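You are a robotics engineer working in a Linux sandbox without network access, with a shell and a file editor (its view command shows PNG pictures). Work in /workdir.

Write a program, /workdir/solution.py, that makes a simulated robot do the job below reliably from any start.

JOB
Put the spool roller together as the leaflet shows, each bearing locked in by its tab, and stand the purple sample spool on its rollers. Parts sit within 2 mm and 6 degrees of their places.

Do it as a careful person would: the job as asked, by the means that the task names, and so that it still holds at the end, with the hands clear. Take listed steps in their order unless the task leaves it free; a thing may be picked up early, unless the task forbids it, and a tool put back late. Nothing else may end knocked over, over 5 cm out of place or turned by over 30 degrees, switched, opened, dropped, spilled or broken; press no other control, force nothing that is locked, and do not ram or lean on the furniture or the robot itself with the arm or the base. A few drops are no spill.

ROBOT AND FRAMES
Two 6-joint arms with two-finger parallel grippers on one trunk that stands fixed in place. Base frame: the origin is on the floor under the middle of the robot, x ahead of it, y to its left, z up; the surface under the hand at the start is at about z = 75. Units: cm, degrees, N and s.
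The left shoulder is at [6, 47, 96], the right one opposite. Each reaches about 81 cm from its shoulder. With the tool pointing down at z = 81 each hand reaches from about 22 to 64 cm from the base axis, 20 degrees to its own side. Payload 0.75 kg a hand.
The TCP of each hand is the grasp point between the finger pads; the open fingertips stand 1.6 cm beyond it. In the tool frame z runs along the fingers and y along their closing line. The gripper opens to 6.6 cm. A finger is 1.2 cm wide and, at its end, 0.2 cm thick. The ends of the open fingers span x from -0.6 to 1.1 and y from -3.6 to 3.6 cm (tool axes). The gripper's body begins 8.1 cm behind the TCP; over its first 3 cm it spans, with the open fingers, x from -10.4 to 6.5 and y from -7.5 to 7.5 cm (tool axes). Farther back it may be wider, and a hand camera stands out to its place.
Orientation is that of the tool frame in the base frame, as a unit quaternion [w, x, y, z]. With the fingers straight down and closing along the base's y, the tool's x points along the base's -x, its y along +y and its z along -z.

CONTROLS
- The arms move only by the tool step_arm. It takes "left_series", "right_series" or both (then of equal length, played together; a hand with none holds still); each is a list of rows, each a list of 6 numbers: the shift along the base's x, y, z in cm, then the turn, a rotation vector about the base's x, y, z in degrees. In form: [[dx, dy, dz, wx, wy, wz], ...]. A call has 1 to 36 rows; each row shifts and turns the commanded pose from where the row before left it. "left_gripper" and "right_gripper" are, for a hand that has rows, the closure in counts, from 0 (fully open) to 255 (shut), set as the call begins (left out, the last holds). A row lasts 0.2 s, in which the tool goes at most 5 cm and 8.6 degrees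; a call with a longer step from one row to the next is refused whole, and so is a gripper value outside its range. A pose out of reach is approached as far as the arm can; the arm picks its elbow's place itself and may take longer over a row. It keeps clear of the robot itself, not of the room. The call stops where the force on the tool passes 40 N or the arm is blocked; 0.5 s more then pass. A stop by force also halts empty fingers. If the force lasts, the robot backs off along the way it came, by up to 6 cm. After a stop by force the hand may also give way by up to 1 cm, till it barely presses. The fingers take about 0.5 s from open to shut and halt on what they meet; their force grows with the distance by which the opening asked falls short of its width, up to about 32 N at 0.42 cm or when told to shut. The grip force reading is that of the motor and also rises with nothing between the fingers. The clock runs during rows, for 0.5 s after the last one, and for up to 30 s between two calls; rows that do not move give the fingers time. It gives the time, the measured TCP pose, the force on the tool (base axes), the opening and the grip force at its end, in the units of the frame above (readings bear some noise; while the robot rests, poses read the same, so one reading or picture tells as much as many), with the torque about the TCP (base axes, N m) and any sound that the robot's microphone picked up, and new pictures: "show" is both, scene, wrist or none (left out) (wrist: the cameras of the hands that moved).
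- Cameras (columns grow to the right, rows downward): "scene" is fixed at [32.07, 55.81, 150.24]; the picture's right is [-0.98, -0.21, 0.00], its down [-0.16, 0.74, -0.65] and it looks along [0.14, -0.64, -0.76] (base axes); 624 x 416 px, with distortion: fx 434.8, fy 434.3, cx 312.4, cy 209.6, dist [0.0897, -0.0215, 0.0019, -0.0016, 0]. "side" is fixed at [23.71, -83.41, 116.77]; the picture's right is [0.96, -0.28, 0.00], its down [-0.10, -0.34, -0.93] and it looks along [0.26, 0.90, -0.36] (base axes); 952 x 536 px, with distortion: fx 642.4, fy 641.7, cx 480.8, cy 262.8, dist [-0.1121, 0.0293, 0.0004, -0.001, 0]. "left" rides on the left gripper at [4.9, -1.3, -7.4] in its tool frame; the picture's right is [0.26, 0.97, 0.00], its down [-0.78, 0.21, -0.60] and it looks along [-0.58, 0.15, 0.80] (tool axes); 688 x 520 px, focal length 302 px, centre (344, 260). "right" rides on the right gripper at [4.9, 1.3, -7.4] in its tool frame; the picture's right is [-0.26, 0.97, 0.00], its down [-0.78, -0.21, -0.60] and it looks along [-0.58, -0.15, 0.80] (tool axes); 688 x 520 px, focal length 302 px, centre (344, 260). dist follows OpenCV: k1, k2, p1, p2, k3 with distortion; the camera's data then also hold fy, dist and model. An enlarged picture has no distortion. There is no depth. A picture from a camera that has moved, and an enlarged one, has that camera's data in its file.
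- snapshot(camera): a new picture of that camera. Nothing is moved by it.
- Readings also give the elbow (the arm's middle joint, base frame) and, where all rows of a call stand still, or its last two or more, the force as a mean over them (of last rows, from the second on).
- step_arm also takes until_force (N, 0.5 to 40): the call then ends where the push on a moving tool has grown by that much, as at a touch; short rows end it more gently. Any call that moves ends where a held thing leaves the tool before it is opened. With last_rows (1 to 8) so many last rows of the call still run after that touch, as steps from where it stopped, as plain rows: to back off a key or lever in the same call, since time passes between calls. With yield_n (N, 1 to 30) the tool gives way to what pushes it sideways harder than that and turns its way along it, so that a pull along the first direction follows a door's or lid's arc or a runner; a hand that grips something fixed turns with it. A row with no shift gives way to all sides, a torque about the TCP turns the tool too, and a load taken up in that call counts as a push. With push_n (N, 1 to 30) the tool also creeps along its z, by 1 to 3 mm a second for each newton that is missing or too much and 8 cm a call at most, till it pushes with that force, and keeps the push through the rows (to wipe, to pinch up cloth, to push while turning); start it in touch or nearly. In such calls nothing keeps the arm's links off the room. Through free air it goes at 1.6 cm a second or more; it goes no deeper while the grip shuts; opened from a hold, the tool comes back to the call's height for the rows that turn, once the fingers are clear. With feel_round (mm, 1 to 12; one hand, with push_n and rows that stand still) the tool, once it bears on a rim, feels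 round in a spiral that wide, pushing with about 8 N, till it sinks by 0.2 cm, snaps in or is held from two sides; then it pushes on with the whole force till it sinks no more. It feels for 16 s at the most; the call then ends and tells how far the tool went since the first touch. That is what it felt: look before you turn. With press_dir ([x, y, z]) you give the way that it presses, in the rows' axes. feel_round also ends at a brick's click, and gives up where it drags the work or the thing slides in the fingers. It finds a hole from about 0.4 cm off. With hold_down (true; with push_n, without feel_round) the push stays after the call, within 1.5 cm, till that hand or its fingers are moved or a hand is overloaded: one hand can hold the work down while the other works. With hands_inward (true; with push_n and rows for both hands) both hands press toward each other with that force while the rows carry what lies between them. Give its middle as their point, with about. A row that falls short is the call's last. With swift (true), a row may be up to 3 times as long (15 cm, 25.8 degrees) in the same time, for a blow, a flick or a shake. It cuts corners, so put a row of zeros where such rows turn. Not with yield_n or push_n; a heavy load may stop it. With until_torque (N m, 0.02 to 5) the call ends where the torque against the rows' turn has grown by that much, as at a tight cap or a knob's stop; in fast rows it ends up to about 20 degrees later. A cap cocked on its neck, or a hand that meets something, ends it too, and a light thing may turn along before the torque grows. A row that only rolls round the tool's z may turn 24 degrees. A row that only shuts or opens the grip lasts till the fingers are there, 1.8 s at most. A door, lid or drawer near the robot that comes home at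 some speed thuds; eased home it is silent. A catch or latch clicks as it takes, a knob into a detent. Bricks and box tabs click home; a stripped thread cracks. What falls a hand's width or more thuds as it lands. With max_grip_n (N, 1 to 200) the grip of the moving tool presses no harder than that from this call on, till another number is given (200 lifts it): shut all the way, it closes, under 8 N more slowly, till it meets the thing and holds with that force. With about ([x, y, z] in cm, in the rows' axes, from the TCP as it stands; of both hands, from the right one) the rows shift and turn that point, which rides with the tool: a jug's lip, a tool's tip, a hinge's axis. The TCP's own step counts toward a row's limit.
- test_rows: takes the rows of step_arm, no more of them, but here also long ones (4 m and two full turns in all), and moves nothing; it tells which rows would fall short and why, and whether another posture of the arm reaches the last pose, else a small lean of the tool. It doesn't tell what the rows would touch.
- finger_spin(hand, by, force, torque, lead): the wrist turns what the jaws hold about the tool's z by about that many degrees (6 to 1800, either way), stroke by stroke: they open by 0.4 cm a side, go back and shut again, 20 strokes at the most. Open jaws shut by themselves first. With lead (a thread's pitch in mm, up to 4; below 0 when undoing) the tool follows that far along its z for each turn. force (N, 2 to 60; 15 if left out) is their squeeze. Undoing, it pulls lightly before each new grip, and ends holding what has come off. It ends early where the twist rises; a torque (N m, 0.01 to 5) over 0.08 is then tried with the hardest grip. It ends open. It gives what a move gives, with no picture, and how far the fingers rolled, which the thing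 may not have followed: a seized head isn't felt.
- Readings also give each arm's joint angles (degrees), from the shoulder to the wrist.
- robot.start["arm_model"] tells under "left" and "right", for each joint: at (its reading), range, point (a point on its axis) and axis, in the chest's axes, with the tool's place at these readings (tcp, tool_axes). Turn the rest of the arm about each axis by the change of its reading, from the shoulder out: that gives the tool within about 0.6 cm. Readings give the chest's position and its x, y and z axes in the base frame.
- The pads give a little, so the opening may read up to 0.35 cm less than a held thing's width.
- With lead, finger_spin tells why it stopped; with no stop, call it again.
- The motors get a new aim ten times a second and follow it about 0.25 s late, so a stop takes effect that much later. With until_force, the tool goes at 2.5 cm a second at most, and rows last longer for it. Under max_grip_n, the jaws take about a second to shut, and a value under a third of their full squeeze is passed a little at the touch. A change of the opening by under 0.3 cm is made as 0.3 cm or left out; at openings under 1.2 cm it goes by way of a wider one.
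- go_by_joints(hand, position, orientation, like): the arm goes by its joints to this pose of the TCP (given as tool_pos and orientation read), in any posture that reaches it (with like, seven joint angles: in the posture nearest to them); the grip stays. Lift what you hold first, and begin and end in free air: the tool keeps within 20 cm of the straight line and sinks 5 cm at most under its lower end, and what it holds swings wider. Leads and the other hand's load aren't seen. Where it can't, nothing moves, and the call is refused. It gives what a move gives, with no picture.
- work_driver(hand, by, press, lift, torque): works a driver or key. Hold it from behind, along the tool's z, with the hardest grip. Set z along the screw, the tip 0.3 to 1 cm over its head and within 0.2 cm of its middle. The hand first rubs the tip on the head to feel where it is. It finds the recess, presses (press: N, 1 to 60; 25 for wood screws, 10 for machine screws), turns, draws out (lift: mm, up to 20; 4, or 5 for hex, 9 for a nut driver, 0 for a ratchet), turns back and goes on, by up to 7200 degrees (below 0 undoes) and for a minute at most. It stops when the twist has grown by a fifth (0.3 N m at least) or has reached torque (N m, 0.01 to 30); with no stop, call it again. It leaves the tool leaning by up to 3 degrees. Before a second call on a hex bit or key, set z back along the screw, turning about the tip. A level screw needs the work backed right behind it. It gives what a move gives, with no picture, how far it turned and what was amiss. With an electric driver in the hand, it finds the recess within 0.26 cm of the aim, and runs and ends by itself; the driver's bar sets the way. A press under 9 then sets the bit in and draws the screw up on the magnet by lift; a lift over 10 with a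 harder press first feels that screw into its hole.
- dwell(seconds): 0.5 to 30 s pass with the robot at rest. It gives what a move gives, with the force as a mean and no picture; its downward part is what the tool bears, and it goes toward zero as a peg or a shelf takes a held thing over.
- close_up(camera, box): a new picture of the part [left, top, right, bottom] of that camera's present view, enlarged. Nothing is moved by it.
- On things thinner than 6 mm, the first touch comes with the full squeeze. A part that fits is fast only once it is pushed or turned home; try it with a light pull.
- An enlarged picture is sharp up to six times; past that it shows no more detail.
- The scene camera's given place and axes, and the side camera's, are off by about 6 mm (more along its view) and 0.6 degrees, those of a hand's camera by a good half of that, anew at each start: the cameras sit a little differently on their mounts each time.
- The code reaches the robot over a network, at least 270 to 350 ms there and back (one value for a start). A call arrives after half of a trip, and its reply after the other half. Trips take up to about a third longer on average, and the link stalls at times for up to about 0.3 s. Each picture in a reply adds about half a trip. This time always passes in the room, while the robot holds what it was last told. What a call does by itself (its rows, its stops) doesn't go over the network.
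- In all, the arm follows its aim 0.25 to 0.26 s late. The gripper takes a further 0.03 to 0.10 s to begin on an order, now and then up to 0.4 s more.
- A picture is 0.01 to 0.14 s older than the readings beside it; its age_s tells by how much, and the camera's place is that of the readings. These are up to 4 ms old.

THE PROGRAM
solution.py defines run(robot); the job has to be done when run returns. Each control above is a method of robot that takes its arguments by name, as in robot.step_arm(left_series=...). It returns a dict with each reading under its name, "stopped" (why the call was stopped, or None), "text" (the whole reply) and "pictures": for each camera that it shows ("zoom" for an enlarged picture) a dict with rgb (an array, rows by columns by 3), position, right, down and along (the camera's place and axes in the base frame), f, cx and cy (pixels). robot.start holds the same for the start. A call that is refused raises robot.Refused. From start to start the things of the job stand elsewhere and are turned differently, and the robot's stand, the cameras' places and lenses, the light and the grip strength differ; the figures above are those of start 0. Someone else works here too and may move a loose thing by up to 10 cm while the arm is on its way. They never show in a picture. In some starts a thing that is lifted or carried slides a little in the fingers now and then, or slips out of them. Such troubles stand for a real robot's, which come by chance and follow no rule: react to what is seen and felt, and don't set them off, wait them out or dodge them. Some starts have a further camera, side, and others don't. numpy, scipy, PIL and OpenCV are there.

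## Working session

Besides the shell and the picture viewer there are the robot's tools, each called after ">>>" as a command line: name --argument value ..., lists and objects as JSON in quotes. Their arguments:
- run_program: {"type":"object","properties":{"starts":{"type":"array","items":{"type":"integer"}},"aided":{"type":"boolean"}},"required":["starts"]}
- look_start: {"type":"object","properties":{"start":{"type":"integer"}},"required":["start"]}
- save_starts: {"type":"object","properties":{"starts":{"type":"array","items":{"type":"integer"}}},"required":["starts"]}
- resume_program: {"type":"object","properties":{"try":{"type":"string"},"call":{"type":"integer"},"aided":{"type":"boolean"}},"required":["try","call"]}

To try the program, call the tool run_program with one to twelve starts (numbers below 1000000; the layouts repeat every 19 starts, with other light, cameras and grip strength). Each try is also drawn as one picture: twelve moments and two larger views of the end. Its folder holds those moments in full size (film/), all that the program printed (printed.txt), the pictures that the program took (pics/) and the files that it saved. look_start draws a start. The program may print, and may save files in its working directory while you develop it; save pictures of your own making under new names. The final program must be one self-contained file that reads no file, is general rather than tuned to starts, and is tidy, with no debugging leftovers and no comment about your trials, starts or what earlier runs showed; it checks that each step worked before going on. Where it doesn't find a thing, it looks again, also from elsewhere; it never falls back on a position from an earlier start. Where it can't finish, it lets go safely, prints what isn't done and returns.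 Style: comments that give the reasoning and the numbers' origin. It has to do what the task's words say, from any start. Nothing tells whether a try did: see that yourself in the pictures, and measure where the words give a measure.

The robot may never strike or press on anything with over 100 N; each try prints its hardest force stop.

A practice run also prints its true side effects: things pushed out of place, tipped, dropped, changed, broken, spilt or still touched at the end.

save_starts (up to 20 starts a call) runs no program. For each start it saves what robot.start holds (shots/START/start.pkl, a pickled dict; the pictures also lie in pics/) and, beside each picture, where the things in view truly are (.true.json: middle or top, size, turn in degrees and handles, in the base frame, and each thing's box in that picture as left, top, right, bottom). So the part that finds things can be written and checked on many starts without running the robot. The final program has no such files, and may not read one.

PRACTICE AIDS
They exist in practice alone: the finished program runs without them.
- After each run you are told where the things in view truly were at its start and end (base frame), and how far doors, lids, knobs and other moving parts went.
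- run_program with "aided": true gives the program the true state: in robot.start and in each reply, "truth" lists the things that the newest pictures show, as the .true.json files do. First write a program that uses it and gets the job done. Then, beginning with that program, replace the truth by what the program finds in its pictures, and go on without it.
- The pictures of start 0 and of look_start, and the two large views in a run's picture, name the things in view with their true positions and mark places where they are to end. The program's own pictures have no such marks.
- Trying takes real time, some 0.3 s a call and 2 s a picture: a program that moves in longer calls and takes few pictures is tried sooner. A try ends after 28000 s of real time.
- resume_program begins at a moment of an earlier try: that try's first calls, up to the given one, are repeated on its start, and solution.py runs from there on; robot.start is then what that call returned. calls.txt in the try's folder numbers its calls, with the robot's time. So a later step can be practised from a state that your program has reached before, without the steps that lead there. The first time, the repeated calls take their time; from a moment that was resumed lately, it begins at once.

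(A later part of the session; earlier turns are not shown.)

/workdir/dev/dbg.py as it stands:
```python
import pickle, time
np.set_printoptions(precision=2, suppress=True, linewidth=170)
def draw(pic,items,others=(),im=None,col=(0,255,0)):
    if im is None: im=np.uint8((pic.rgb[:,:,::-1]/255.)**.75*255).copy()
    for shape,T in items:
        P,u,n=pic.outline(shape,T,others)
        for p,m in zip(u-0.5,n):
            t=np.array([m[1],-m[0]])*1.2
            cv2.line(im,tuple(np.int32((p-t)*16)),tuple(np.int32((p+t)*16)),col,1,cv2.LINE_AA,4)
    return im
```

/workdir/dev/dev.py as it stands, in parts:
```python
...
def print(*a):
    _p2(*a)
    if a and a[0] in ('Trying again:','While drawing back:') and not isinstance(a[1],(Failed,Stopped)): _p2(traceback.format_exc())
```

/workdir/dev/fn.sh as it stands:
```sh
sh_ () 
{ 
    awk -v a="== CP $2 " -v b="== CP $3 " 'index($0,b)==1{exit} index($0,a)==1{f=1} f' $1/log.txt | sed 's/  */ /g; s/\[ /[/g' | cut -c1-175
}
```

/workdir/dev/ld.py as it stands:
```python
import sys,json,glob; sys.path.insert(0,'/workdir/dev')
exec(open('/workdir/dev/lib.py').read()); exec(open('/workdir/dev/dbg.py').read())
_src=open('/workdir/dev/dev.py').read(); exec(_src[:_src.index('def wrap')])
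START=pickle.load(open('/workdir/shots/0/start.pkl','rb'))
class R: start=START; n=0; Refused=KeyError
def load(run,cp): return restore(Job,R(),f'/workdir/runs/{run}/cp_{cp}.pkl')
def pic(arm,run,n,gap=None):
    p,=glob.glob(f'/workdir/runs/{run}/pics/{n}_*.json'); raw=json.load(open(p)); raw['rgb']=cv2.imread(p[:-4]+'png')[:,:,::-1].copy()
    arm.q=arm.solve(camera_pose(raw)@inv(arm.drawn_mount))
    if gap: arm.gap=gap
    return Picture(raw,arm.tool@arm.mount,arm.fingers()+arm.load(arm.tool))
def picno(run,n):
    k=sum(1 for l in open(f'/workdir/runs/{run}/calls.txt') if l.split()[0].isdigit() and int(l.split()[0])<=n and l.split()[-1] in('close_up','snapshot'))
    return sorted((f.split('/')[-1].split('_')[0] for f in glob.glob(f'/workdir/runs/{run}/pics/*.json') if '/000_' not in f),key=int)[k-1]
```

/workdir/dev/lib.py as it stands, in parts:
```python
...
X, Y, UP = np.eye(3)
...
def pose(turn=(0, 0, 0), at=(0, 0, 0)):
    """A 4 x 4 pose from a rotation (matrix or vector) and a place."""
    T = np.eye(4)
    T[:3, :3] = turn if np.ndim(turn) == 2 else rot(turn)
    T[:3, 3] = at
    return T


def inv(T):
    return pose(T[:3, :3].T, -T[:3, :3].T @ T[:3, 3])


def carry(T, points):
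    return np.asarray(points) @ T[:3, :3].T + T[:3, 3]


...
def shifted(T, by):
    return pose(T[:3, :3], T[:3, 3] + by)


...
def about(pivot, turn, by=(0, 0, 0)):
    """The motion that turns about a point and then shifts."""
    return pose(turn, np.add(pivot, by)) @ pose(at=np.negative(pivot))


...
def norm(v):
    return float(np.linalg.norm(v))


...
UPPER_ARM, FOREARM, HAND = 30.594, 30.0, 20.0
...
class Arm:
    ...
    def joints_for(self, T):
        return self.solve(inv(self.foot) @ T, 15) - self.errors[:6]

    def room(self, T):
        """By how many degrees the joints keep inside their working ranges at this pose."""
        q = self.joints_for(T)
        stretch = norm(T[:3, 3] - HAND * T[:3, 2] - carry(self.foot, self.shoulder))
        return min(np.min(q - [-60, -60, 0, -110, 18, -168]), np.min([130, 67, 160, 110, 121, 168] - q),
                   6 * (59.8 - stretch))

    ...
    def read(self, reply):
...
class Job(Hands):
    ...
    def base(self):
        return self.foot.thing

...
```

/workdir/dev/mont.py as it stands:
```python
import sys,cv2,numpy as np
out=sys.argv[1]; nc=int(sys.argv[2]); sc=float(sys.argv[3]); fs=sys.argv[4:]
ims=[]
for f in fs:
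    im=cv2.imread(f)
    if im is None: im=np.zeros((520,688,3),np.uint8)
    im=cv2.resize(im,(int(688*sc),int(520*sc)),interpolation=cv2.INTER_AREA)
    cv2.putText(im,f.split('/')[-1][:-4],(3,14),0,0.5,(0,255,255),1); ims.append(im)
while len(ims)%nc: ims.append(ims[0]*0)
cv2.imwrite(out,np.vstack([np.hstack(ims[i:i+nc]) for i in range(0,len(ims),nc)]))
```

```bash
cd /workdir/runs; . ../dev/fn.sh; sh_ 025_start98 155 274 | cut -c1-140; sh_ 025_start97 215 271 | grep -A12 tilt_in | cut -c1-100;  sh_ 025_start93 249 284 | grep -A14 tilt_in | cut -c1-100
```

```text
== CP 155 build_in roller t 350 cpu 56 pics 71
 look roller True [37.79 -27.04 76.69] [-0.02 -0.02 0.01 0. -0.13 -0. ] sp 0.04 sh 0.94 vw 0.96 col 0.99 p034_look_roller
 take 159 right roller cost 1.4 w 1.80 gap 2.70 lean 0 [37.79 -27.04 76.69]
 last look 0.95 p035_lastlook
 took gap 1.65 miss [0. 0.1 -0.08 -0.05 0. 0. ]
 hold 173 True [0.18 -0.01 0.06 -0.08 -0.2 0.15] raw [0.19 -0.01 0.04 -0.06 -0.19 0.15] lean 0 sp 0.15 sh 0.93 vw 0.82 col 0.80 p036_hold
 assembly 174 right True [0.02 -0.12 0. 0.29 -0.13 0.07] z 75.00 whole 0.88 sp 0.07 sh 0.94 vw 0.43 col 0.97 p037_asm
 tilt_in 174
 glide 176 [-0.05 0. 2.8 -11.86 0.01 0.39] F [0.6 1.1 1.1]
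 glide 177 [0.01 0.22 2.76 -12.02 0.15 -0.13] F [-3.2 -4.6 1.2]
 glide 178 [-0.08 0.21 1.83 -0.14 0.06 0.36] F [3. 5.3 -1.4]
 glide 179 [0.08 0.08 0.93 0.13 0.03 -0.03] F [-0.6 -0.4 1. ]
 seat 179
 glide 180 [-0. 0.02 0.29 -0.26 0.29 -0.08] F [-1.5 -2.8 1.5]
 glide 181 [0.11 0.15 -0.06 -0.01 -0.27 0.13] F [0.6 1.3 2.5]
 assembly 186 right True [-0.02 0.07 -0.01 0.37 -0.15 0.03] z 74.99 whole 0.93 sp 0.03 sh 0.94 vw 0.66 col 0.98 p038_asm
 sits 187 right roller True [0.02 0. -0.01 0.13 0. 0.06] sp 0.00 sh 0.89 vw 0.81 col 0.93 p039_sits
== CP 187 build_in roller t 430 cpu 60 pics 78
 look roller True [38.32 18.11 76.7 ] [-0.04 -0.07 -0. -0.02 -0. 0.05] sp 0.03 sh 0.90 vw 1.00 col 1.00 p040_look_roller
 take 191 left roller cost 2.0 w 1.80 gap 2.70 lean 12 [38.32 18.11 76.7 ]
 last look 0.98 p041_lastlook
 took gap 1.65 miss [0. 0.12 -0.03 0.06 -0. -0. ]
 hold 201 True [-0.01 0.01 -0. 0.02 0.53 0.03] raw [-0.02 0.01 0.01 0.03 0.53 0.03] lean 11 sp 0.05 sh 0.92 vw 0.85 col 0.72 p042_hold
 assembly 202 left True [-0.03 0.04 0.01 -0.59 0.2 -0.01] z 75.00 whole 0.88 sp 0.00 sh 0.90 vw 0.42 col 0.90 p043_asm
 tilt_in 202
 glide 207 [-0.55 0.91 2.57 11.93 0.07 -0. ] F [0.7 -1.2 2. ]
 glide 208 [-0.56 0.9 2.31 11.93 0.07 -0.02] F [-3.7 5.3 0.4]
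 glide 210 [0.02 -0.13 2.48 -0.45 -0.29 0.04] F [3.2 -4.8 3.6]
 glide 211 [0.05 -0.27 1.99 -1.11 -0.59 0.11] F [0.3 -1.4 8.3]
 seat 211
 glide 212 [0.04 -0.39 1.85 -0.53 -0.05 0.01] F [-2.8 2.6 4.7]
 press 213 [0.02 -0.05 1.55 -0.2 0.13 0.14] F [2.3 -3.5 7.1]
 press 214 [0.03 -0.02 1.38 -0.37 0.16 0.37] F [1.5 -7.3 10.9]
 press 215 [0.01 0.04 1.39 -0.6 0.07 0.28] F [7.8 -6.9 10.8]
 press 216 [-0.02 0.2 1.41 -0.59 0.21 0.1 ] F [4.4 -8.2 9.6]
 press 217 [-0.02 0.15 1.4 -0.93 0.07 0.18] F [2.7 -2.1 9.1]
 press 218 [-0.02 0.16 1.39 -1.25 -0.09 0.18] F [5.1 -7.5 10. ]
Trying again: the roller does not go down
 recover 218 [(1.65, array([22.45, 0.7 , 1.24, -0.32, 0.52, 1.9 ]))]
== CP 219 build_in roller t 501 cpu 64 pics 83
 hold 221 False [-0.02 0.01 -0.04 0.03 -23.32 0.05] raw [-0.02 0.01 -0.04 0.03 -23.32 0.05] lean 12 sp 0.20 sh 0.92 vw 0.86 col 0.62 p044_ho
 hold 223 True [0. 0. -0.01 -0.08 -1.22 0.11] raw [0.01 -0. -0.03 -0.09 -1.24 0.11] lean 48 sp 0.08 sh 0.91 vw 0.92 col 0.58 p045_hold
 assembly 225 left True [0.02 -0.07 -0. -0.23 -0.19 -0.03] z 75.00 whole 0.90 sp 0.11 sh 0.90 vw 0.39 col 0.90 p046_asm
 tilt_in 226
 glide 231 [0.04 -0.01 2.94 11.86 -0.19 0.18] F [0.9 -1.2 1.8]
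 glide 232 [0.05 -0.19 2.87 11.91 -0.1 0.16] F [-7. 6.5 -0.1]
 glide 233 [-0.14 -0.11 1.72 0.44 -0.38 -0.05] F [5.6 -4.9 -2.6]
 glide 234 [0.08 -0.14 1.59 -0.29 -0.69 0.28] F [-4.3 3.4 3.8]
 seat 234
 glide 235 [0.06 -0.24 1.53 -0.29 -0.08 -0.05] F [-3.8 3.1 3.4]
 press 236 [0.04 -0.29 1.53 -0.59 -0.05 0.38] F [2.3 -1. 9.6]
 press 237 [0.05 -0.3 1.51 -0.59 0. 0.47] F [-0.4 -2.1 10.2]
 press 238 [0.03 -0.27 1.52 -0.69 -0.2 0.8 ] F [3.7 0.1 10.6]
 press 239 [0.06 -0.26 1.53 -1.02 -0.37 1.14] F [3.7 -7. 9.6]
 press 240 [0.08 -0.31 1.53 -1.26 -0.49 1.68] F [4.3 -0.3 10.3]
 press 241 [0.11 -0.33 1.54 -1.42 -0.49 2. ] F [4.4 -2.6 10.3]
Trying again: the roller does not go down
 recover 241 [(1.65, array([22.59, 0.25, 1.66, -32.78, 24.54, -14.07]))]
== CP 242 build_in roller t 547 cpu 65 pics 86
 hold 244 True [-0. -0.01 -0. 0.01 0.52 -0.09] raw [-0. -0.01 -0. 0.01 0.52 -0.09] lean 38 sp 0.03 sh 0.93 vw 0.89 col 0.67 p047_hold
 assembly 246 left True [0.01 0.02 -0.01 -0.18 -0. 0.17] z 74.99 whole 0.91 sp 0.07 sh 0.85 vw 0.42 col 0.97 p048_asm
 tilt_in 247
 glide 251 [-0.04 -0.05 2.87 11.78 -0.03 -0.39] F [0.5 -1.5 1.3]
 glide 252 [0.03 -0.19 2.73 11.97 -0.01 -0.04] F [-2.7 5.2 0.3]
 glide 254 [-0.04 -0.14 1.85 0.51 -0.01 0.03] F [3.5 -4.5 -2.5]
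 glide 255 [-0.07 -0.1 1.07 0.18 -0.11 0.2 ] F [-0.1 -0.6 1.5]
 seat 255
 glide 256 [-0.02 -0.28 0.89 -0.48 -0.23 0.02] F [-2.4 1.9 6.1]
 press 257 [-0.02 -0.23 0.88 -0.4 -0.15 0. ] F [2.6 -2.6 8.9]
 press 258 [0.02 -0.15 0.87 -0.22 -0.11 0.42] F [-1.2 -1.1 10.6]
 press 259 [-0.03 -0.11 0.85 0.11 -0.19 0.21] F [4.2 -1.8 10.1]
 press 260 [-0.02 -0.05 0.86 0.35 -0.09 0.28] F [0.7 -2.2 11.6]
 press 261 [-0.02 -0.03 0.85 0.65 -0.27 0.27] F [2.8 -1.1 10.2]
 press 262 [-0.03 -0. 0.83 0.86 -0.32 0.39] F [1.1 -1.6 10.7]
Trying again: the roller does not go down
 recover 262 [(1.65, array([22.13, 0.84, 2.14, 10.91, 22.94, 6.5 ]))]
 put_down 263 roller [32.47 11.82 76.7 ]
 hold 266 True [0. 0. -0. 0.12 0.21 -0.12] raw [0. 0.01 -0. 0.12 0.22 -0.12] lean 35 sp 0.06 sh 0.87 vw 0.88 col 0.57 p049_hold
 look roller True [38.62 12.05 76.69] [0.08 0.05 0.06 0.46 0.07 -0.29] sp 0.01 sh 0.95 vw 1.00 col 0.94 p050_look_roller
 tilt_in 233
 glide 238 [-1.32 1.81 2.48 11.54 -0.2 0.03] F [1.7 -3.1 1.1]
 glide 239 [-1.28 1.77 2.29 11.79 -0.1 0.15] F [6. -7.1 0.8]
 glide 240 [0.6 0.2 2.36 0.15 -0.34 0.2 ] F [5.8 -4.4 0.5]
 glide 241 [0.65 0.08 2.17 -0.33 -0.74 -0.3 ] F [-0.6 3.3 8.5]
 seat 241
 glide 242 [0.8 -0.11 2.18 -0.43 -0.6 0.03] F [-6.9 8.8 5.3]
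 press 243 [0.77 -0.02 2.15 0.02 -0.56 -0.08] F [-4.2 3.7 8.9]
 press 244 [0.77 0.13 2.11 0.39 -0.29 -0.34] F [-6.5 4.8 8.9]
 press 245 [0.72 0.19 2.07 0.92 -0.2 -0.53] F [3.4 -1.3 10. ]
 press 246 [0.67 0.34 2.08 0.93 -0.01 -0.5 ] F [1.7 -4. 9.9]
 press 247 [0.68 0.17 2.05 0.94 -0.07 -0.72] F [5.8 -3.5 8.6]
 press 248 [0.7 0.21 2.04 1.25 0.09 -1.11] F [3. -4.4 10.6]
--
 tilt_in 254
 glide 259 [-1.73 1.92 2.77 12.03 -0.15 0.03] F [-5.1 8.1 0.3]
 glide 260 [-1.86 1.7 2.84 11.67 -0.11 0.23] F [-3.4 4.6 0.6]
 glide 261 [-0.16 -0.14 1.73 0.61 0.16 -0.22] F [-4.7 4.7 -0.2]
 glide 262 [0.09 -0.04 1.19 0.13 -0. 0.05] F [6.3 -7.6 -0.9]
 seat 262
 glide 263 [0.09 -0.07 0.83 -0.04 -0.15 0.05] F [-2.7 1.7 1.5]
 glide 264 [0.2 -0.27 0.67 -0.56 -0.51 -0.03] F [-0.9 1. 3.6]
 press 265 [0.05 -0.01 -0.08 0.04 0.27 0.02] F [7.9 -7.3 5.7]
 assembly 270 left True [0. 0.05 -0.01 0.24 0.16 0.31] z 75.00 whole 0.81 sp 0.02 sh 0.89 vw 0.72 co
 sits 271 left roller True [-0. 0.09 0.06 0.04 0. 0.02] sp 0.04 sh 0.90 vw 0.75 col 0.89 p054_sits
 tilt_in 267
 glide 272 [-0.27 0.81 3.11 11.87 0.08 0.21] F [-2. 5.6 1.2]
 glide 273 [-0.21 0.5 3.02 11.36 -0.53 -0.13] F [2.4 -5.6 0.7]
 glide 275 [-0.17 -0.04 2.2 -0.18 0.16 0.1 ] F [3.3 -8.7 -1.3]
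 glide 276 [0.15 -0.21 2.18 -1.07 -0.34 0.44] F [-1. 1.2 3.1]
 seat 276
 glide 277 [0.09 -0.17 2.12 -0.92 -0.14 0.04] F [-3.1 7.9 2.1]
 press 278 [-0.28 0.35 1.2 -0.1 0.53 0.31] F [2.5 -4.8 2.1]
 press 279 [-0.32 1.03 0.26 0.56 1.14 0.91] F [1. -6.2 3.1]
 press 280 [-0.41 1.1 0.27 0.19 0.86 0.85] F [7.4 -9.6 5.7]
 press 281 [-0.47 1.18 0.27 0.03 1.01 0.83] F [3.2 -12.1 7. ]
 press 282 [-0.48 1.15 0.27 -0.58 0.64 0.73] F [5.1 -5.7 6.4]
 press 283 [-0.51 1.2 0.28 -1.14 0.5 0.69] F [6.2 -11.3 6.1]
Trying again: the roller does not go down
 recover 283 [(1.65, array([20.53, 8.64, -6.89, -38.03, 35.63, -167.65]))]
```

```bash
cd /workdir/runs; ls 025_start98 | grep -v "^p0\|^p1\|^cp_"; sed -n '200,213p' 025_start98/calls.txt | cut -c1-250; ls 025_start98/film; python3 ../dev/mont.py /tmp/m.png 3 0.8 025_start98/p042_hold.jpg 025_start98/p043_asm.jpg 025_start98/p044*.jpg 025_start98/p046*.jpg 025_start98/p048*.jpg 025_start98/p05[3-5]*.jpg
```

```text
calls.txt
film
film.png
log.txt
pics
printed.txt
solution.py
200 463.9 s step_arm
201 464.2 s close_up
202 464.8 s close_up
203 467.9 s step_arm
204 469.0 s step_arm
205 470.2 s step_arm
206 471.4 s step_arm
207 473.6 s step_arm
208 475.0 s step_arm
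209 483.0 s step_arm
210 485.1 s step_arm
211 487.1 s step_arm
212 488.7 s step_arm
213 490.3 s step_arm
00_0s.png
01_41s.png
02_69s.png
03_117s.png
04_153s.png
05_217s.png
06_278s.png
07_392s.png
08_493s.png
09_688s.png
10_807s.png
11_916s.png
```

View /tmp/m.png

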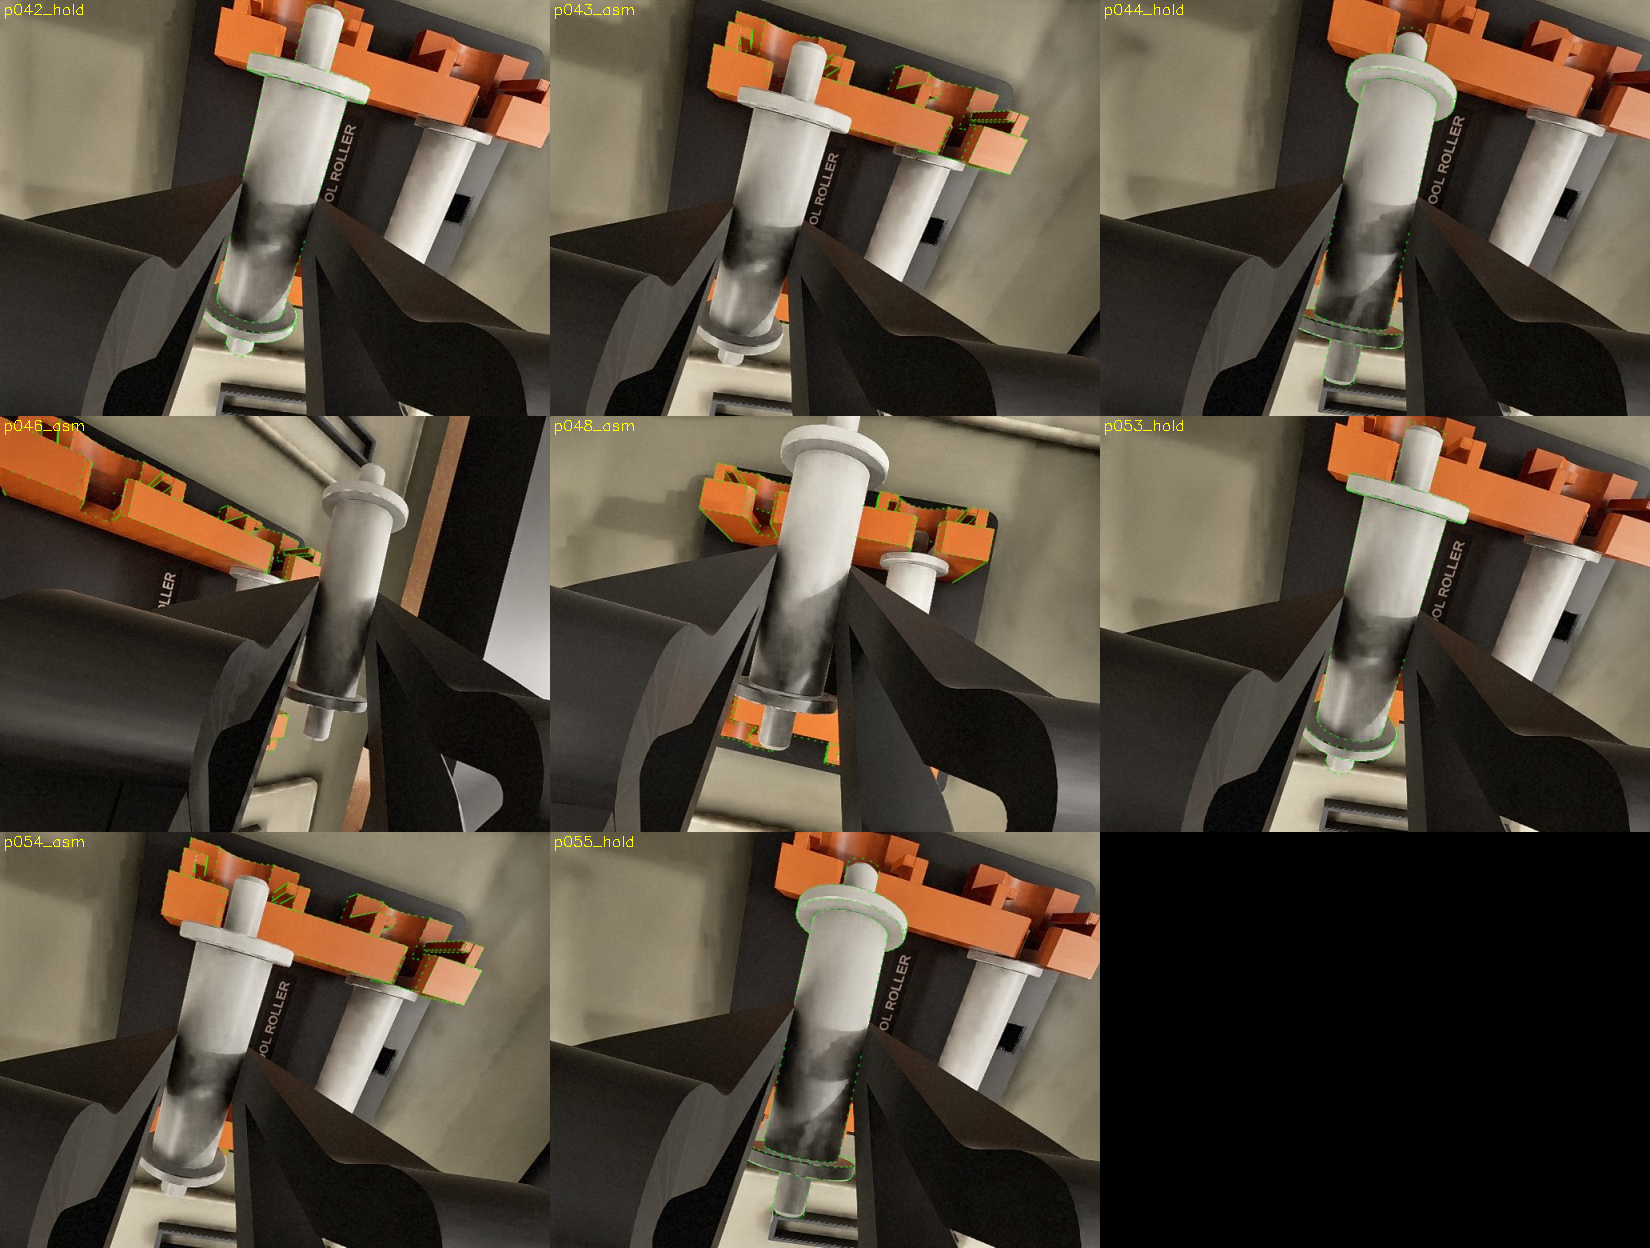

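```bash
cd /workdir/dev; cat > e20.py <<'EOF'
exec(open('/workdir/dev/ld.py').read())
for run,cp,n in (('025_start98',219,202),('025_start97',249,233),('025_start93',284,267)):
    b=load(run,cp); arm=b.left; h=arm.hold; hold=arm.held
    p=pic(arm,run,picno(run,n)); 
    place=[p for p in b.groups[1] if not p.thing][0]
    T=arm.tool; side=arm.side*np.sign(b.base.T[1,1])
    P=b.base.T@place.T
    # tool at place from hover
    T0=shifted(T,-4.9*UP) if run!='025_start97' else T
    for tilt in (0,9,12):
        U=P@pose(at=(0,0,2.1))@about((0,-3*side,0),(tilt*side,0,0))@inv(P)@T0
        print(run,tilt,'room %.1f'%arm.room(U),arm.joints_for(U),'stretch %.1f'%norm(U[:3,3]-HAND*U[:3,2]-carry(arm.foot,arm.shoulder)),U[:3,3])
EOF
python3 e20.py
```

```text
025_start98 0 room 12.9 [ 53.5   54.1   49.7    8.51  68.53 145.22] stretch 57.2 [38.77 -3.85 81.98]
025_start98 9 room -1.9 [ 55.27  65.02  26.4    2.93  88.26 149.06] stretch 60.1 [38.78 -4.07 82.52]
025_start98 12 room -7.8 [ 55.84  64.94  26.4    1.34  90.89 149.68] stretch 61.1 [38.78 -4.16 82.69]
025_start97 0 room 7.9 [ 45.79  54.32  41.88  11.39  57.56 -50.01] stretch 58.5 [49.84 -2.68 87.37]
025_start97 9 room -11.5 [ 48.41  60.6   26.51   3.47  72.93 -45.3 ] stretch 61.7 [49.84 -3.76 88.26]
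025_start97 12 room -18.3 [ 49.26  60.32  26.51   1.28  75.47 -44.49] stretch 62.8 [49.84 -4.16 88.52]
025_start93 0 room 12.1 [ 64.56  54.9   50.33 -24.15  55.34 -20.5 ] stretch 57.1 [39.66 -7.6  82.45]
025_start93 9 room -1.2 [ 65.93  65.53  27.28 -25.55  75.3  -26.05] stretch 60.0 [39.66 -7.9  83.11]
025_start93 12 room -7.2 [ 66.37  65.94  26.19 -26.63  78.64 -26.83] stretch 61.0 [39.66 -8.02 83.32]
```

```bash
cd /workdir/runs; . ../dev/fn.sh; sh_ 025_start91 335 527 | grep -v "^ scan\|recognise.* no" | cut -c1-165
```

```text
== CP 335 build_in bearing t 749 cpu 113 pics 130
 look bearing True [31.82 -29.15 76.5 ] [-0.08 -0.06 0.01 0.08 0.01 0.75] sp 0.00 sh 0.80 vw 0.87 col 1.00 p078_look_bearing
 take 339 right bearing cost 4.0 w 2.20 gap 3.10 lean 25 [31.82 -29.15 76.5 ]
 last look 0.99 p079_lastlook
 took gap 2.07 miss [0. -0.03 -0.08 -0.03 0. 0. ]
 hold 350 True [0.13 -0.05 0.05 0.34 1.04 0.9 ] raw [0.14 -0.06 0.04 0.34 1.04 0.91] lean 24 sp 0.63 sh 0.85 vw 0.91 col 1.00 p080_hold
 assembly 351 right True [-0.11 0.15 0.04 0.23 0.06 0.34] z 75.02 whole 0.85 sp 0.06 sh 0.91 vw 0.62 col 0.83 p081_asm
 cradle 351
 glide 357 [-0.14 0.42 -0.12 -0.02 0.26 -0.01] F [-3.1 -2.5 1.5]
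 lean 358 [-0.11 0.41 -0.13 0.2 0.09 -0.39] F [0.1 -1. -0.5]
 lean 359 [-0.13 0.26 -0.16 -0.03 0.19 -0.33] F [-0.3 -1.9 2. ]
 lean 360 [0.09 0.05 0.08 -0.28 -0.04 -0.28] F [-0.4 0.5 -2.3]
 assembly 366 right True [0.74 0.13 -0.01 0. -0.02 2.99] z 75.01 whole 0.84 sp 0.12 sh 0.92 vw 0.84 col 0.86 p082_asm
 sits 367 right bearing False [0.01 -0.9 0.01 -2.14 -0.14 -8.45] out 1.45 sp 0.61 sh 0.41 vw 0.78 col 0.77 p083_sits
 assembly 369 right True [-0.02 -0. -0.01 0.04 0.05 0.09] z 75.01 whole 0.77 sp 0.08 sh 0.91 vw 0.82 col 0.92 p084_asm
 sits 370 right bearing False [-0. -0.84 -0.06 4.2 0.18 -14.33] out 1.45 sp 0.63 sh 0.42 vw 0.80 col 0.69 p085_sits
 assembly 372 right True [-0.02 0. -0. 0.02 -0.14 -0.16] z 75.00 whole 0.80 sp 0.14 sh 0.91 vw 0.90 col 0.79 p086_asm
 sits 373 right bearing False [-0.01 -1.08 0.02 2.53 -0.28 12.66] out 1.45 sp 0.59 sh 0.38 vw 0.65 col 0.74 p087_sits
 assembly 375 right True [0.07 0.04 0.01 0.26 -0.55 -0.47] z 75.02 whole 0.79 sp 0.08 sh 0.93 vw 0.88 col 0.90 p088_asm
 sits 376 right bearing False [-0.05 -0.92 -0.02 -1.17 0. 6.08] out 1.45 sp 0.69 sh 0.37 vw 0.69 col 0.67 p089_sits
 look bearing False [31.59 -14.03 78.76] [0. 0. 0. 0. 0. 0.] sp 0.33 sh 0.67 vw 0.15 col 0.91 p090_look_bearing
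 FIND AGAIN bearing [31.59 -14.03 78.76]
Trying again: a bearing is not to be found
 recover 469 [(6.58, array([3.86, 18.26, -22.39, -11.14, 13.25, 79.14]))]
== CP 469 build_in bearing t 1203 cpu 307 pics 202
 look bearing True [39.39 -29.61 76.5 ] [-0.06 -0.01 0.03 -0.04 -0.02 -0.52] sp 0.00 sh 0.86 vw 1.00 col 1.00 p123_look_bearing
 take 472 right bearing cost 4.1 w 2.20 gap 3.10 lean 25 [39.39 -29.61 76.5 ]
 last look 1.00 p124_lastlook
 took gap 2.07 miss [0. 0.05 -0.06 0.05 -0. -0. ]
 hold 484 True [0.04 -0.04 0.03 0.19 0.72 0.47] raw [0.03 -0.04 0.05 0.19 0.73 0.47] lean 25 sp 0.55 sh 0.80 vw 0.91 col 1.00 p125_hold
 assembly 485 right True [-0.07 -0.04 -0. -0.41 0.6 0.5 ] z 75.02 whole 0.87 sp 0.05 sh 0.89 vw 0.69 col 0.70 p126_asm
 cradle 485
 glide 490 [-0.09 0.48 -0.08 0.09 -0.01 0.04] F [-0.7 -1.8 1.9]
 lean 491 [-0.06 0.36 -0.02 0.15 -0.12 -0.1 ] F [-2.4 -2.1 0.7]
 lean 492 [-0.11 0.18 -0.11 -0.09 0.03 -0.55] F [-1. -2. 0.7]
 assembly 498 right True [-0.04 0.02 -0. 0.16 0.07 -0.15] z 75.01 whole 0.81 sp 0.04 sh 0.93 vw 0.83 col 0.88 p127_asm
 sits 499 right bearing True [0.01 0.12 -0.01 -0.06 -0. 0.36] out 1.58 sp 0.76 sh 0.85 vw 1.00 col 1.00 p128_sits
== CP 499 build_in bearing t 1259 cpu 312 pics 209
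 look bearing True [36.31 9.21 76.47] [-0.02 -0.16 0. -0.15 0.02 -1.84] sp 0.00 sh 0.80 vw 0.87 col 1.00 p129_look_bearing
 take 503 left bearing cost 4.3 w 2.20 gap 3.10 lean 24 [36.31 9.21 76.47]
 last look 1.00 p130_lastlook
 took gap 2.07 miss [0. 0.06 -0.01 0.08 -0. -0. ]
 hold 515 True [-0.09 0. -0.01 -0.22 -0.45 -0.47] raw [-0.13 0.01 0.06 -0.24 -0.44 -0.47] lean 25 sp 0.56 sh 0.82 vw 0.89 col 1.00 p131_hold
 assembly 516 left True [0.13 -0.06 -0.01 -0.06 -0.02 -0.28] z 75.00 whole 0.88 sp 0.00 sh 0.93 vw 0.63 col 0.98 p132_asm
 cradle 516
 glide 519 [0.16 0.16 0.15 -0.1 -0.19 -0.01] F [-2.3 5. 0.9]
 lean 520 [0.03 0.11 -0.07 0.31 0.05 0.11] F [-2.8 5.4 0.7]
 assembly 526 left True [0.04 -0.04 0. -0.07 -0.06 -0.03] z 75.00 whole 0.81 sp 0.07 sh 0.94 vw 0.79 col 0.96 p133_asm
 sits 527 left bearing True [-0.02 0.14 -0.03 -0.11 -0. -0.04] out 1.60 sp 0.72 sh 0.88 vw 1.00 col 1.00 p134_sits
```

```bash
cd /workdir/runs; . ../dev/fn.sh; sh_ 025_start93 307 346 | grep -v "^ scan" | cut -c1-165; sh_ 025_start93 484 563 | grep -v "^ scan" | cut -c1-165
```

```text
== CP 307 build_in bearing t 722 cpu 98 pics 110
 look bearing True [32.52 -30.96 76.5 ] [-0.2 -0.19 0.01 0.01 -0. 1.22] sp 0.00 sh 0.81 vw 0.93 col 0.96 p065_look_bearing
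 take 311 right bearing cost 3.9 w 2.20 gap 3.10 lean 25 [32.52 -30.96 76.5 ]
 last look 1.00 p066_lastlook
 took gap 2.05 miss [0. -0.04 -0.04 -0.17 0. 0. ]
 hold 321 True [0.13 -0.05 0.02 0.11 0.79 0.24] raw [0.15 -0.05 -0.02 0.11 0.78 0.23] lean 25 sp 0.62 sh 0.82 vw 0.89 col 1.00 p067_hold
 assembly 322 right True [-0.1 -0.02 0.01 -0.4 0.32 0.32] z 75.00 whole 0.87 sp 0.07 sh 0.94 vw 0.43 col 0.88 p068_asm
 cradle 322
 glide 325 [-0.06 0.51 -0.05 0.23 -0.22 -0.48] F [-0.9 -1. 1.8]
 lean 326 [-0.08 0.25 -0.11 0.17 0.12 -0.13] F [-1.9 -1.8 1.9]
 assembly 332 right True [0.02 0.02 0.01 0.23 -0.08 -0.13] z 75.01 whole 0.80 sp 0.00 sh 0.93 vw 0.78 col 0.91 p069_asm
 sits 333 right bearing False [0.02 -0.59 0.04 -1.92 0.01 2.16] out 1.45 sp 0.72 sh 0.57 vw 0.85 col 0.90 p070_sits
 assembly 335 right True [0. -0. -0.01 -0.05 -0.1 -0.06] z 75.01 whole 0.81 sp 0.00 sh 0.96 vw 0.85 col 0.94 p071_asm
 sits 336 right bearing False [-0.01 -0.87 0.03 20.02 -0.34 -5.28] out 1.45 sp 0.65 sh 0.53 vw 0.82 col 0.92 p072_sits
 assembly 338 right True [0.03 0.07 0.01 -0.12 0. -0.07] z 75.01 whole 0.83 sp 0.05 sh 0.94 vw 0.91 col 0.75 p073_asm
 sits 339 right bearing False [0.01 -1.05 0.01 -12.91 -0.01 -5.45] out 1.45 sp 0.90 sh 0.59 vw 0.41 col 0.92 p074_sits
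 assembly 341 right True [0.01 -0.11 -0. 0.3 -0.44 -0.31] z 75.01 whole 0.77 sp 0.02 sh 0.93 vw 0.90 col 0.91 p075_asm
 sits 342 right bearing False [-0.03 -1. 0.01 -3.61 -0.14 -12.21] out 1.45 sp 0.91 sh 0.57 vw 0.61 col 0.92 p076_sits
 look bearing False [30.87 -13.18 78.78] [0. 0. 0. 0. 0. 0.] sp 0.83 sh 0.49 vw 0.80 col 0.95 p077_look_bearing
 FIND AGAIN bearing [30.87 -13.18 78.78]
 recognise right bearing YES [31.2 -19.66 75.12] sp 0.00 sh 0.88 vw 1.00 col 1.00 p078_rec_bearing_y
Trying again: the bearing does not sit right
 recover 346 [(6.56, array([-0.05, -1.16, -20.78, 50.83, 2.51, 161.21]))]
== CP 484 build_in bearing t 1114 cpu 145 pics 161
 look bearing True [37. -34.18 76.48] [0.03 -0.08 -0.01 -0.01 -0.03 -3.03] sp 0.00 sh 0.78 vw 0.75 col 1.00 p109_look_bearing
 look bearing False [37. -34.18 76.48] [0. 0. 0. 0. 0. 0.] sp 0.00 sh 0.69 vw 0.77 col 1.00 p110_look_bearing
 FIND AGAIN bearing [37. -34.18 76.48]
 recognise right bearing YES [37.01 -34.16 76.42] sp 0.00 sh 0.85 vw 0.58 col 1.00 p111_rec_bearing_y
 look bearing False [36.99 -34.17 76.49] [0. 0. 0. 0. 0. 0.] sp 0.00 sh 0.70 vw 0.78 col 1.00 p112_look_bearing
 FIND AGAIN bearing [36.99 -34.17 76.49]
 recognise right bearing YES [37. -34.15 76.42] sp 0.00 sh 0.85 vw 0.57 col 1.00 p113_rec_bearing_y
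 take 512 right bearing cost 4.4 w 0.70 gap 1.60 lean 24 [36.98 -34.17 76.49]
 last look 0.00 p114_lastlook
Trying again: the bearing is no longer there
 recover 517 [(1.56, array([-0.06, 0.12, -1.97, 0.09, -0.02, -0.35]))]
== CP 518 build_in bearing t 1213 cpu 161 pics 178
 look bearing True [37. -34.19 76.47] [0.03 -0.02 -0.02 0.02 0.07 -1.44] sp 0.00 sh 0.76 vw 0.77 col 1.00 p115_look_bearing
 look bearing False [37. -34.19 76.47] [0. 0. 0. 0. 0. 0.] sp 0.00 sh 0.67 vw 0.76 col 1.00 p116_look_bearing
 FIND AGAIN bearing [37. -34.19 76.47]
 recognise right bearing YES [37.03 -34.11 76.32] sp 0.00 sh 0.87 vw 0.57 col 1.00 p117_rec_bearing_y
 look bearing True [37. -34.17 76.48] [0.02 -0.02 -0.01 0.01 0.05 -1.7 ] sp 0.00 sh 0.78 vw 0.78 col 1.00 p118_look_bearing
 take 538 right bearing cost 6.8 w 0.70 gap 1.60 lean 24 [37. -34.17 76.48]
 last look 0.00 p119_lastlook
Trying again: the bearing is no longer there
 recover 542 [(1.61, array([-0.14, -0.02, -2.13, 0.04, -0.32, -0.21]))]
== CP 543 build_in bearing t 1288 cpu 177 pics 190
 look bearing True [37.01 -34.13 76.5 ] [0.02 0.03 0.02 -0.03 -0.13 1.45] sp 0.00 sh 0.74 vw 0.83 col 1.00 p120_look_bearing
 look bearing True [36.96 -34.13 76.5 ] [-0.05 -0. -0. -0. -0.01 0.1 ] sp 0.00 sh 0.71 vw 0.78 col 1.00 p121_look_bearing
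 take 550 right bearing cost 5.2 w 0.70 gap 1.20 lean 12 [36.96 -34.13 76.5 ]
 last look 0.00 p122_lastlook
Trying again: the bearing is no longer there
 recover 554 [(1.21, array([0.07, 0.3 , -2.06, -0.27, 0.45, -0.39]))]
== CP 555 build_in bearing t 1324 cpu 188 pics 195
 look bearing True [36.97 -34.15 76.5 ] [0. -0.01 -0. -0. -0.01 0.03] sp 0.00 sh 0.72 vw 0.77 col 1.00 p123_look_bearing
 take 558 right bearing cost 8.2 w 0.70 gap 1.20 lean 12 [36.97 -34.15 76.5 ]
 last look 0.00 p124_lastlook
Trying again: the bearing is no longer there
 recover 562 [(1.19, array([0.08, 0.28, -2.05, 0.08, 0.13, -0.37]))]
```

```bash
cd /workdir/dev; ls; wc -l src/*; cp -r src src_bak5
```

```text
a1.py
a2.py
a3.py
base.py
base_fit.pkl
bearing_fit.pkl
build.sh
cal.pkl
cmp.py
cp.py
dbg.py
dev.py
e.py
e1.py
e10.py
e11.py
e12.py
e13.py
e14.py
e15.py
e16.py
e17.py
e18.py
e19.py
e2.py
e20.py
e3.py
e4.py
e5.py
e6.py
e7.py
e8.py
e9.py
ed.py
fn.sh
frame_fit.pkl
full.py
geo.py
guide_fit.pkl
holds.pkl
ld.py
lib.py
lint.py
m_fing.py
m_frame.py
m_rest.py
mkhold.py
mont.py
off.py
olddev.py
quiet.py
rawof.py
roller_fit.pkl
shape.py
sm.py
spool_fit.pkl
src
src_bak1
src_bak2
src_bak3
src_bak4
t1.py
t10.py
t2.py
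t3.py
t4.py
t5.py
t6.py
t7.py
t8.py
t9.py
tab_fit.pkl
thold.py
truth.pkl
vh.py
x.py
   109 src/10_geo.py
   361 src/20_shapes.py
   236 src/30_arm.py
   245 src/40_vision.py
   107 src/50_kinds.py
    59 src/60_calib.py
   284 src/70_cell.py
   134 src/80_plan.py
   156 src/85_hands.py
   437 src/90_job.py
  2128 total
```

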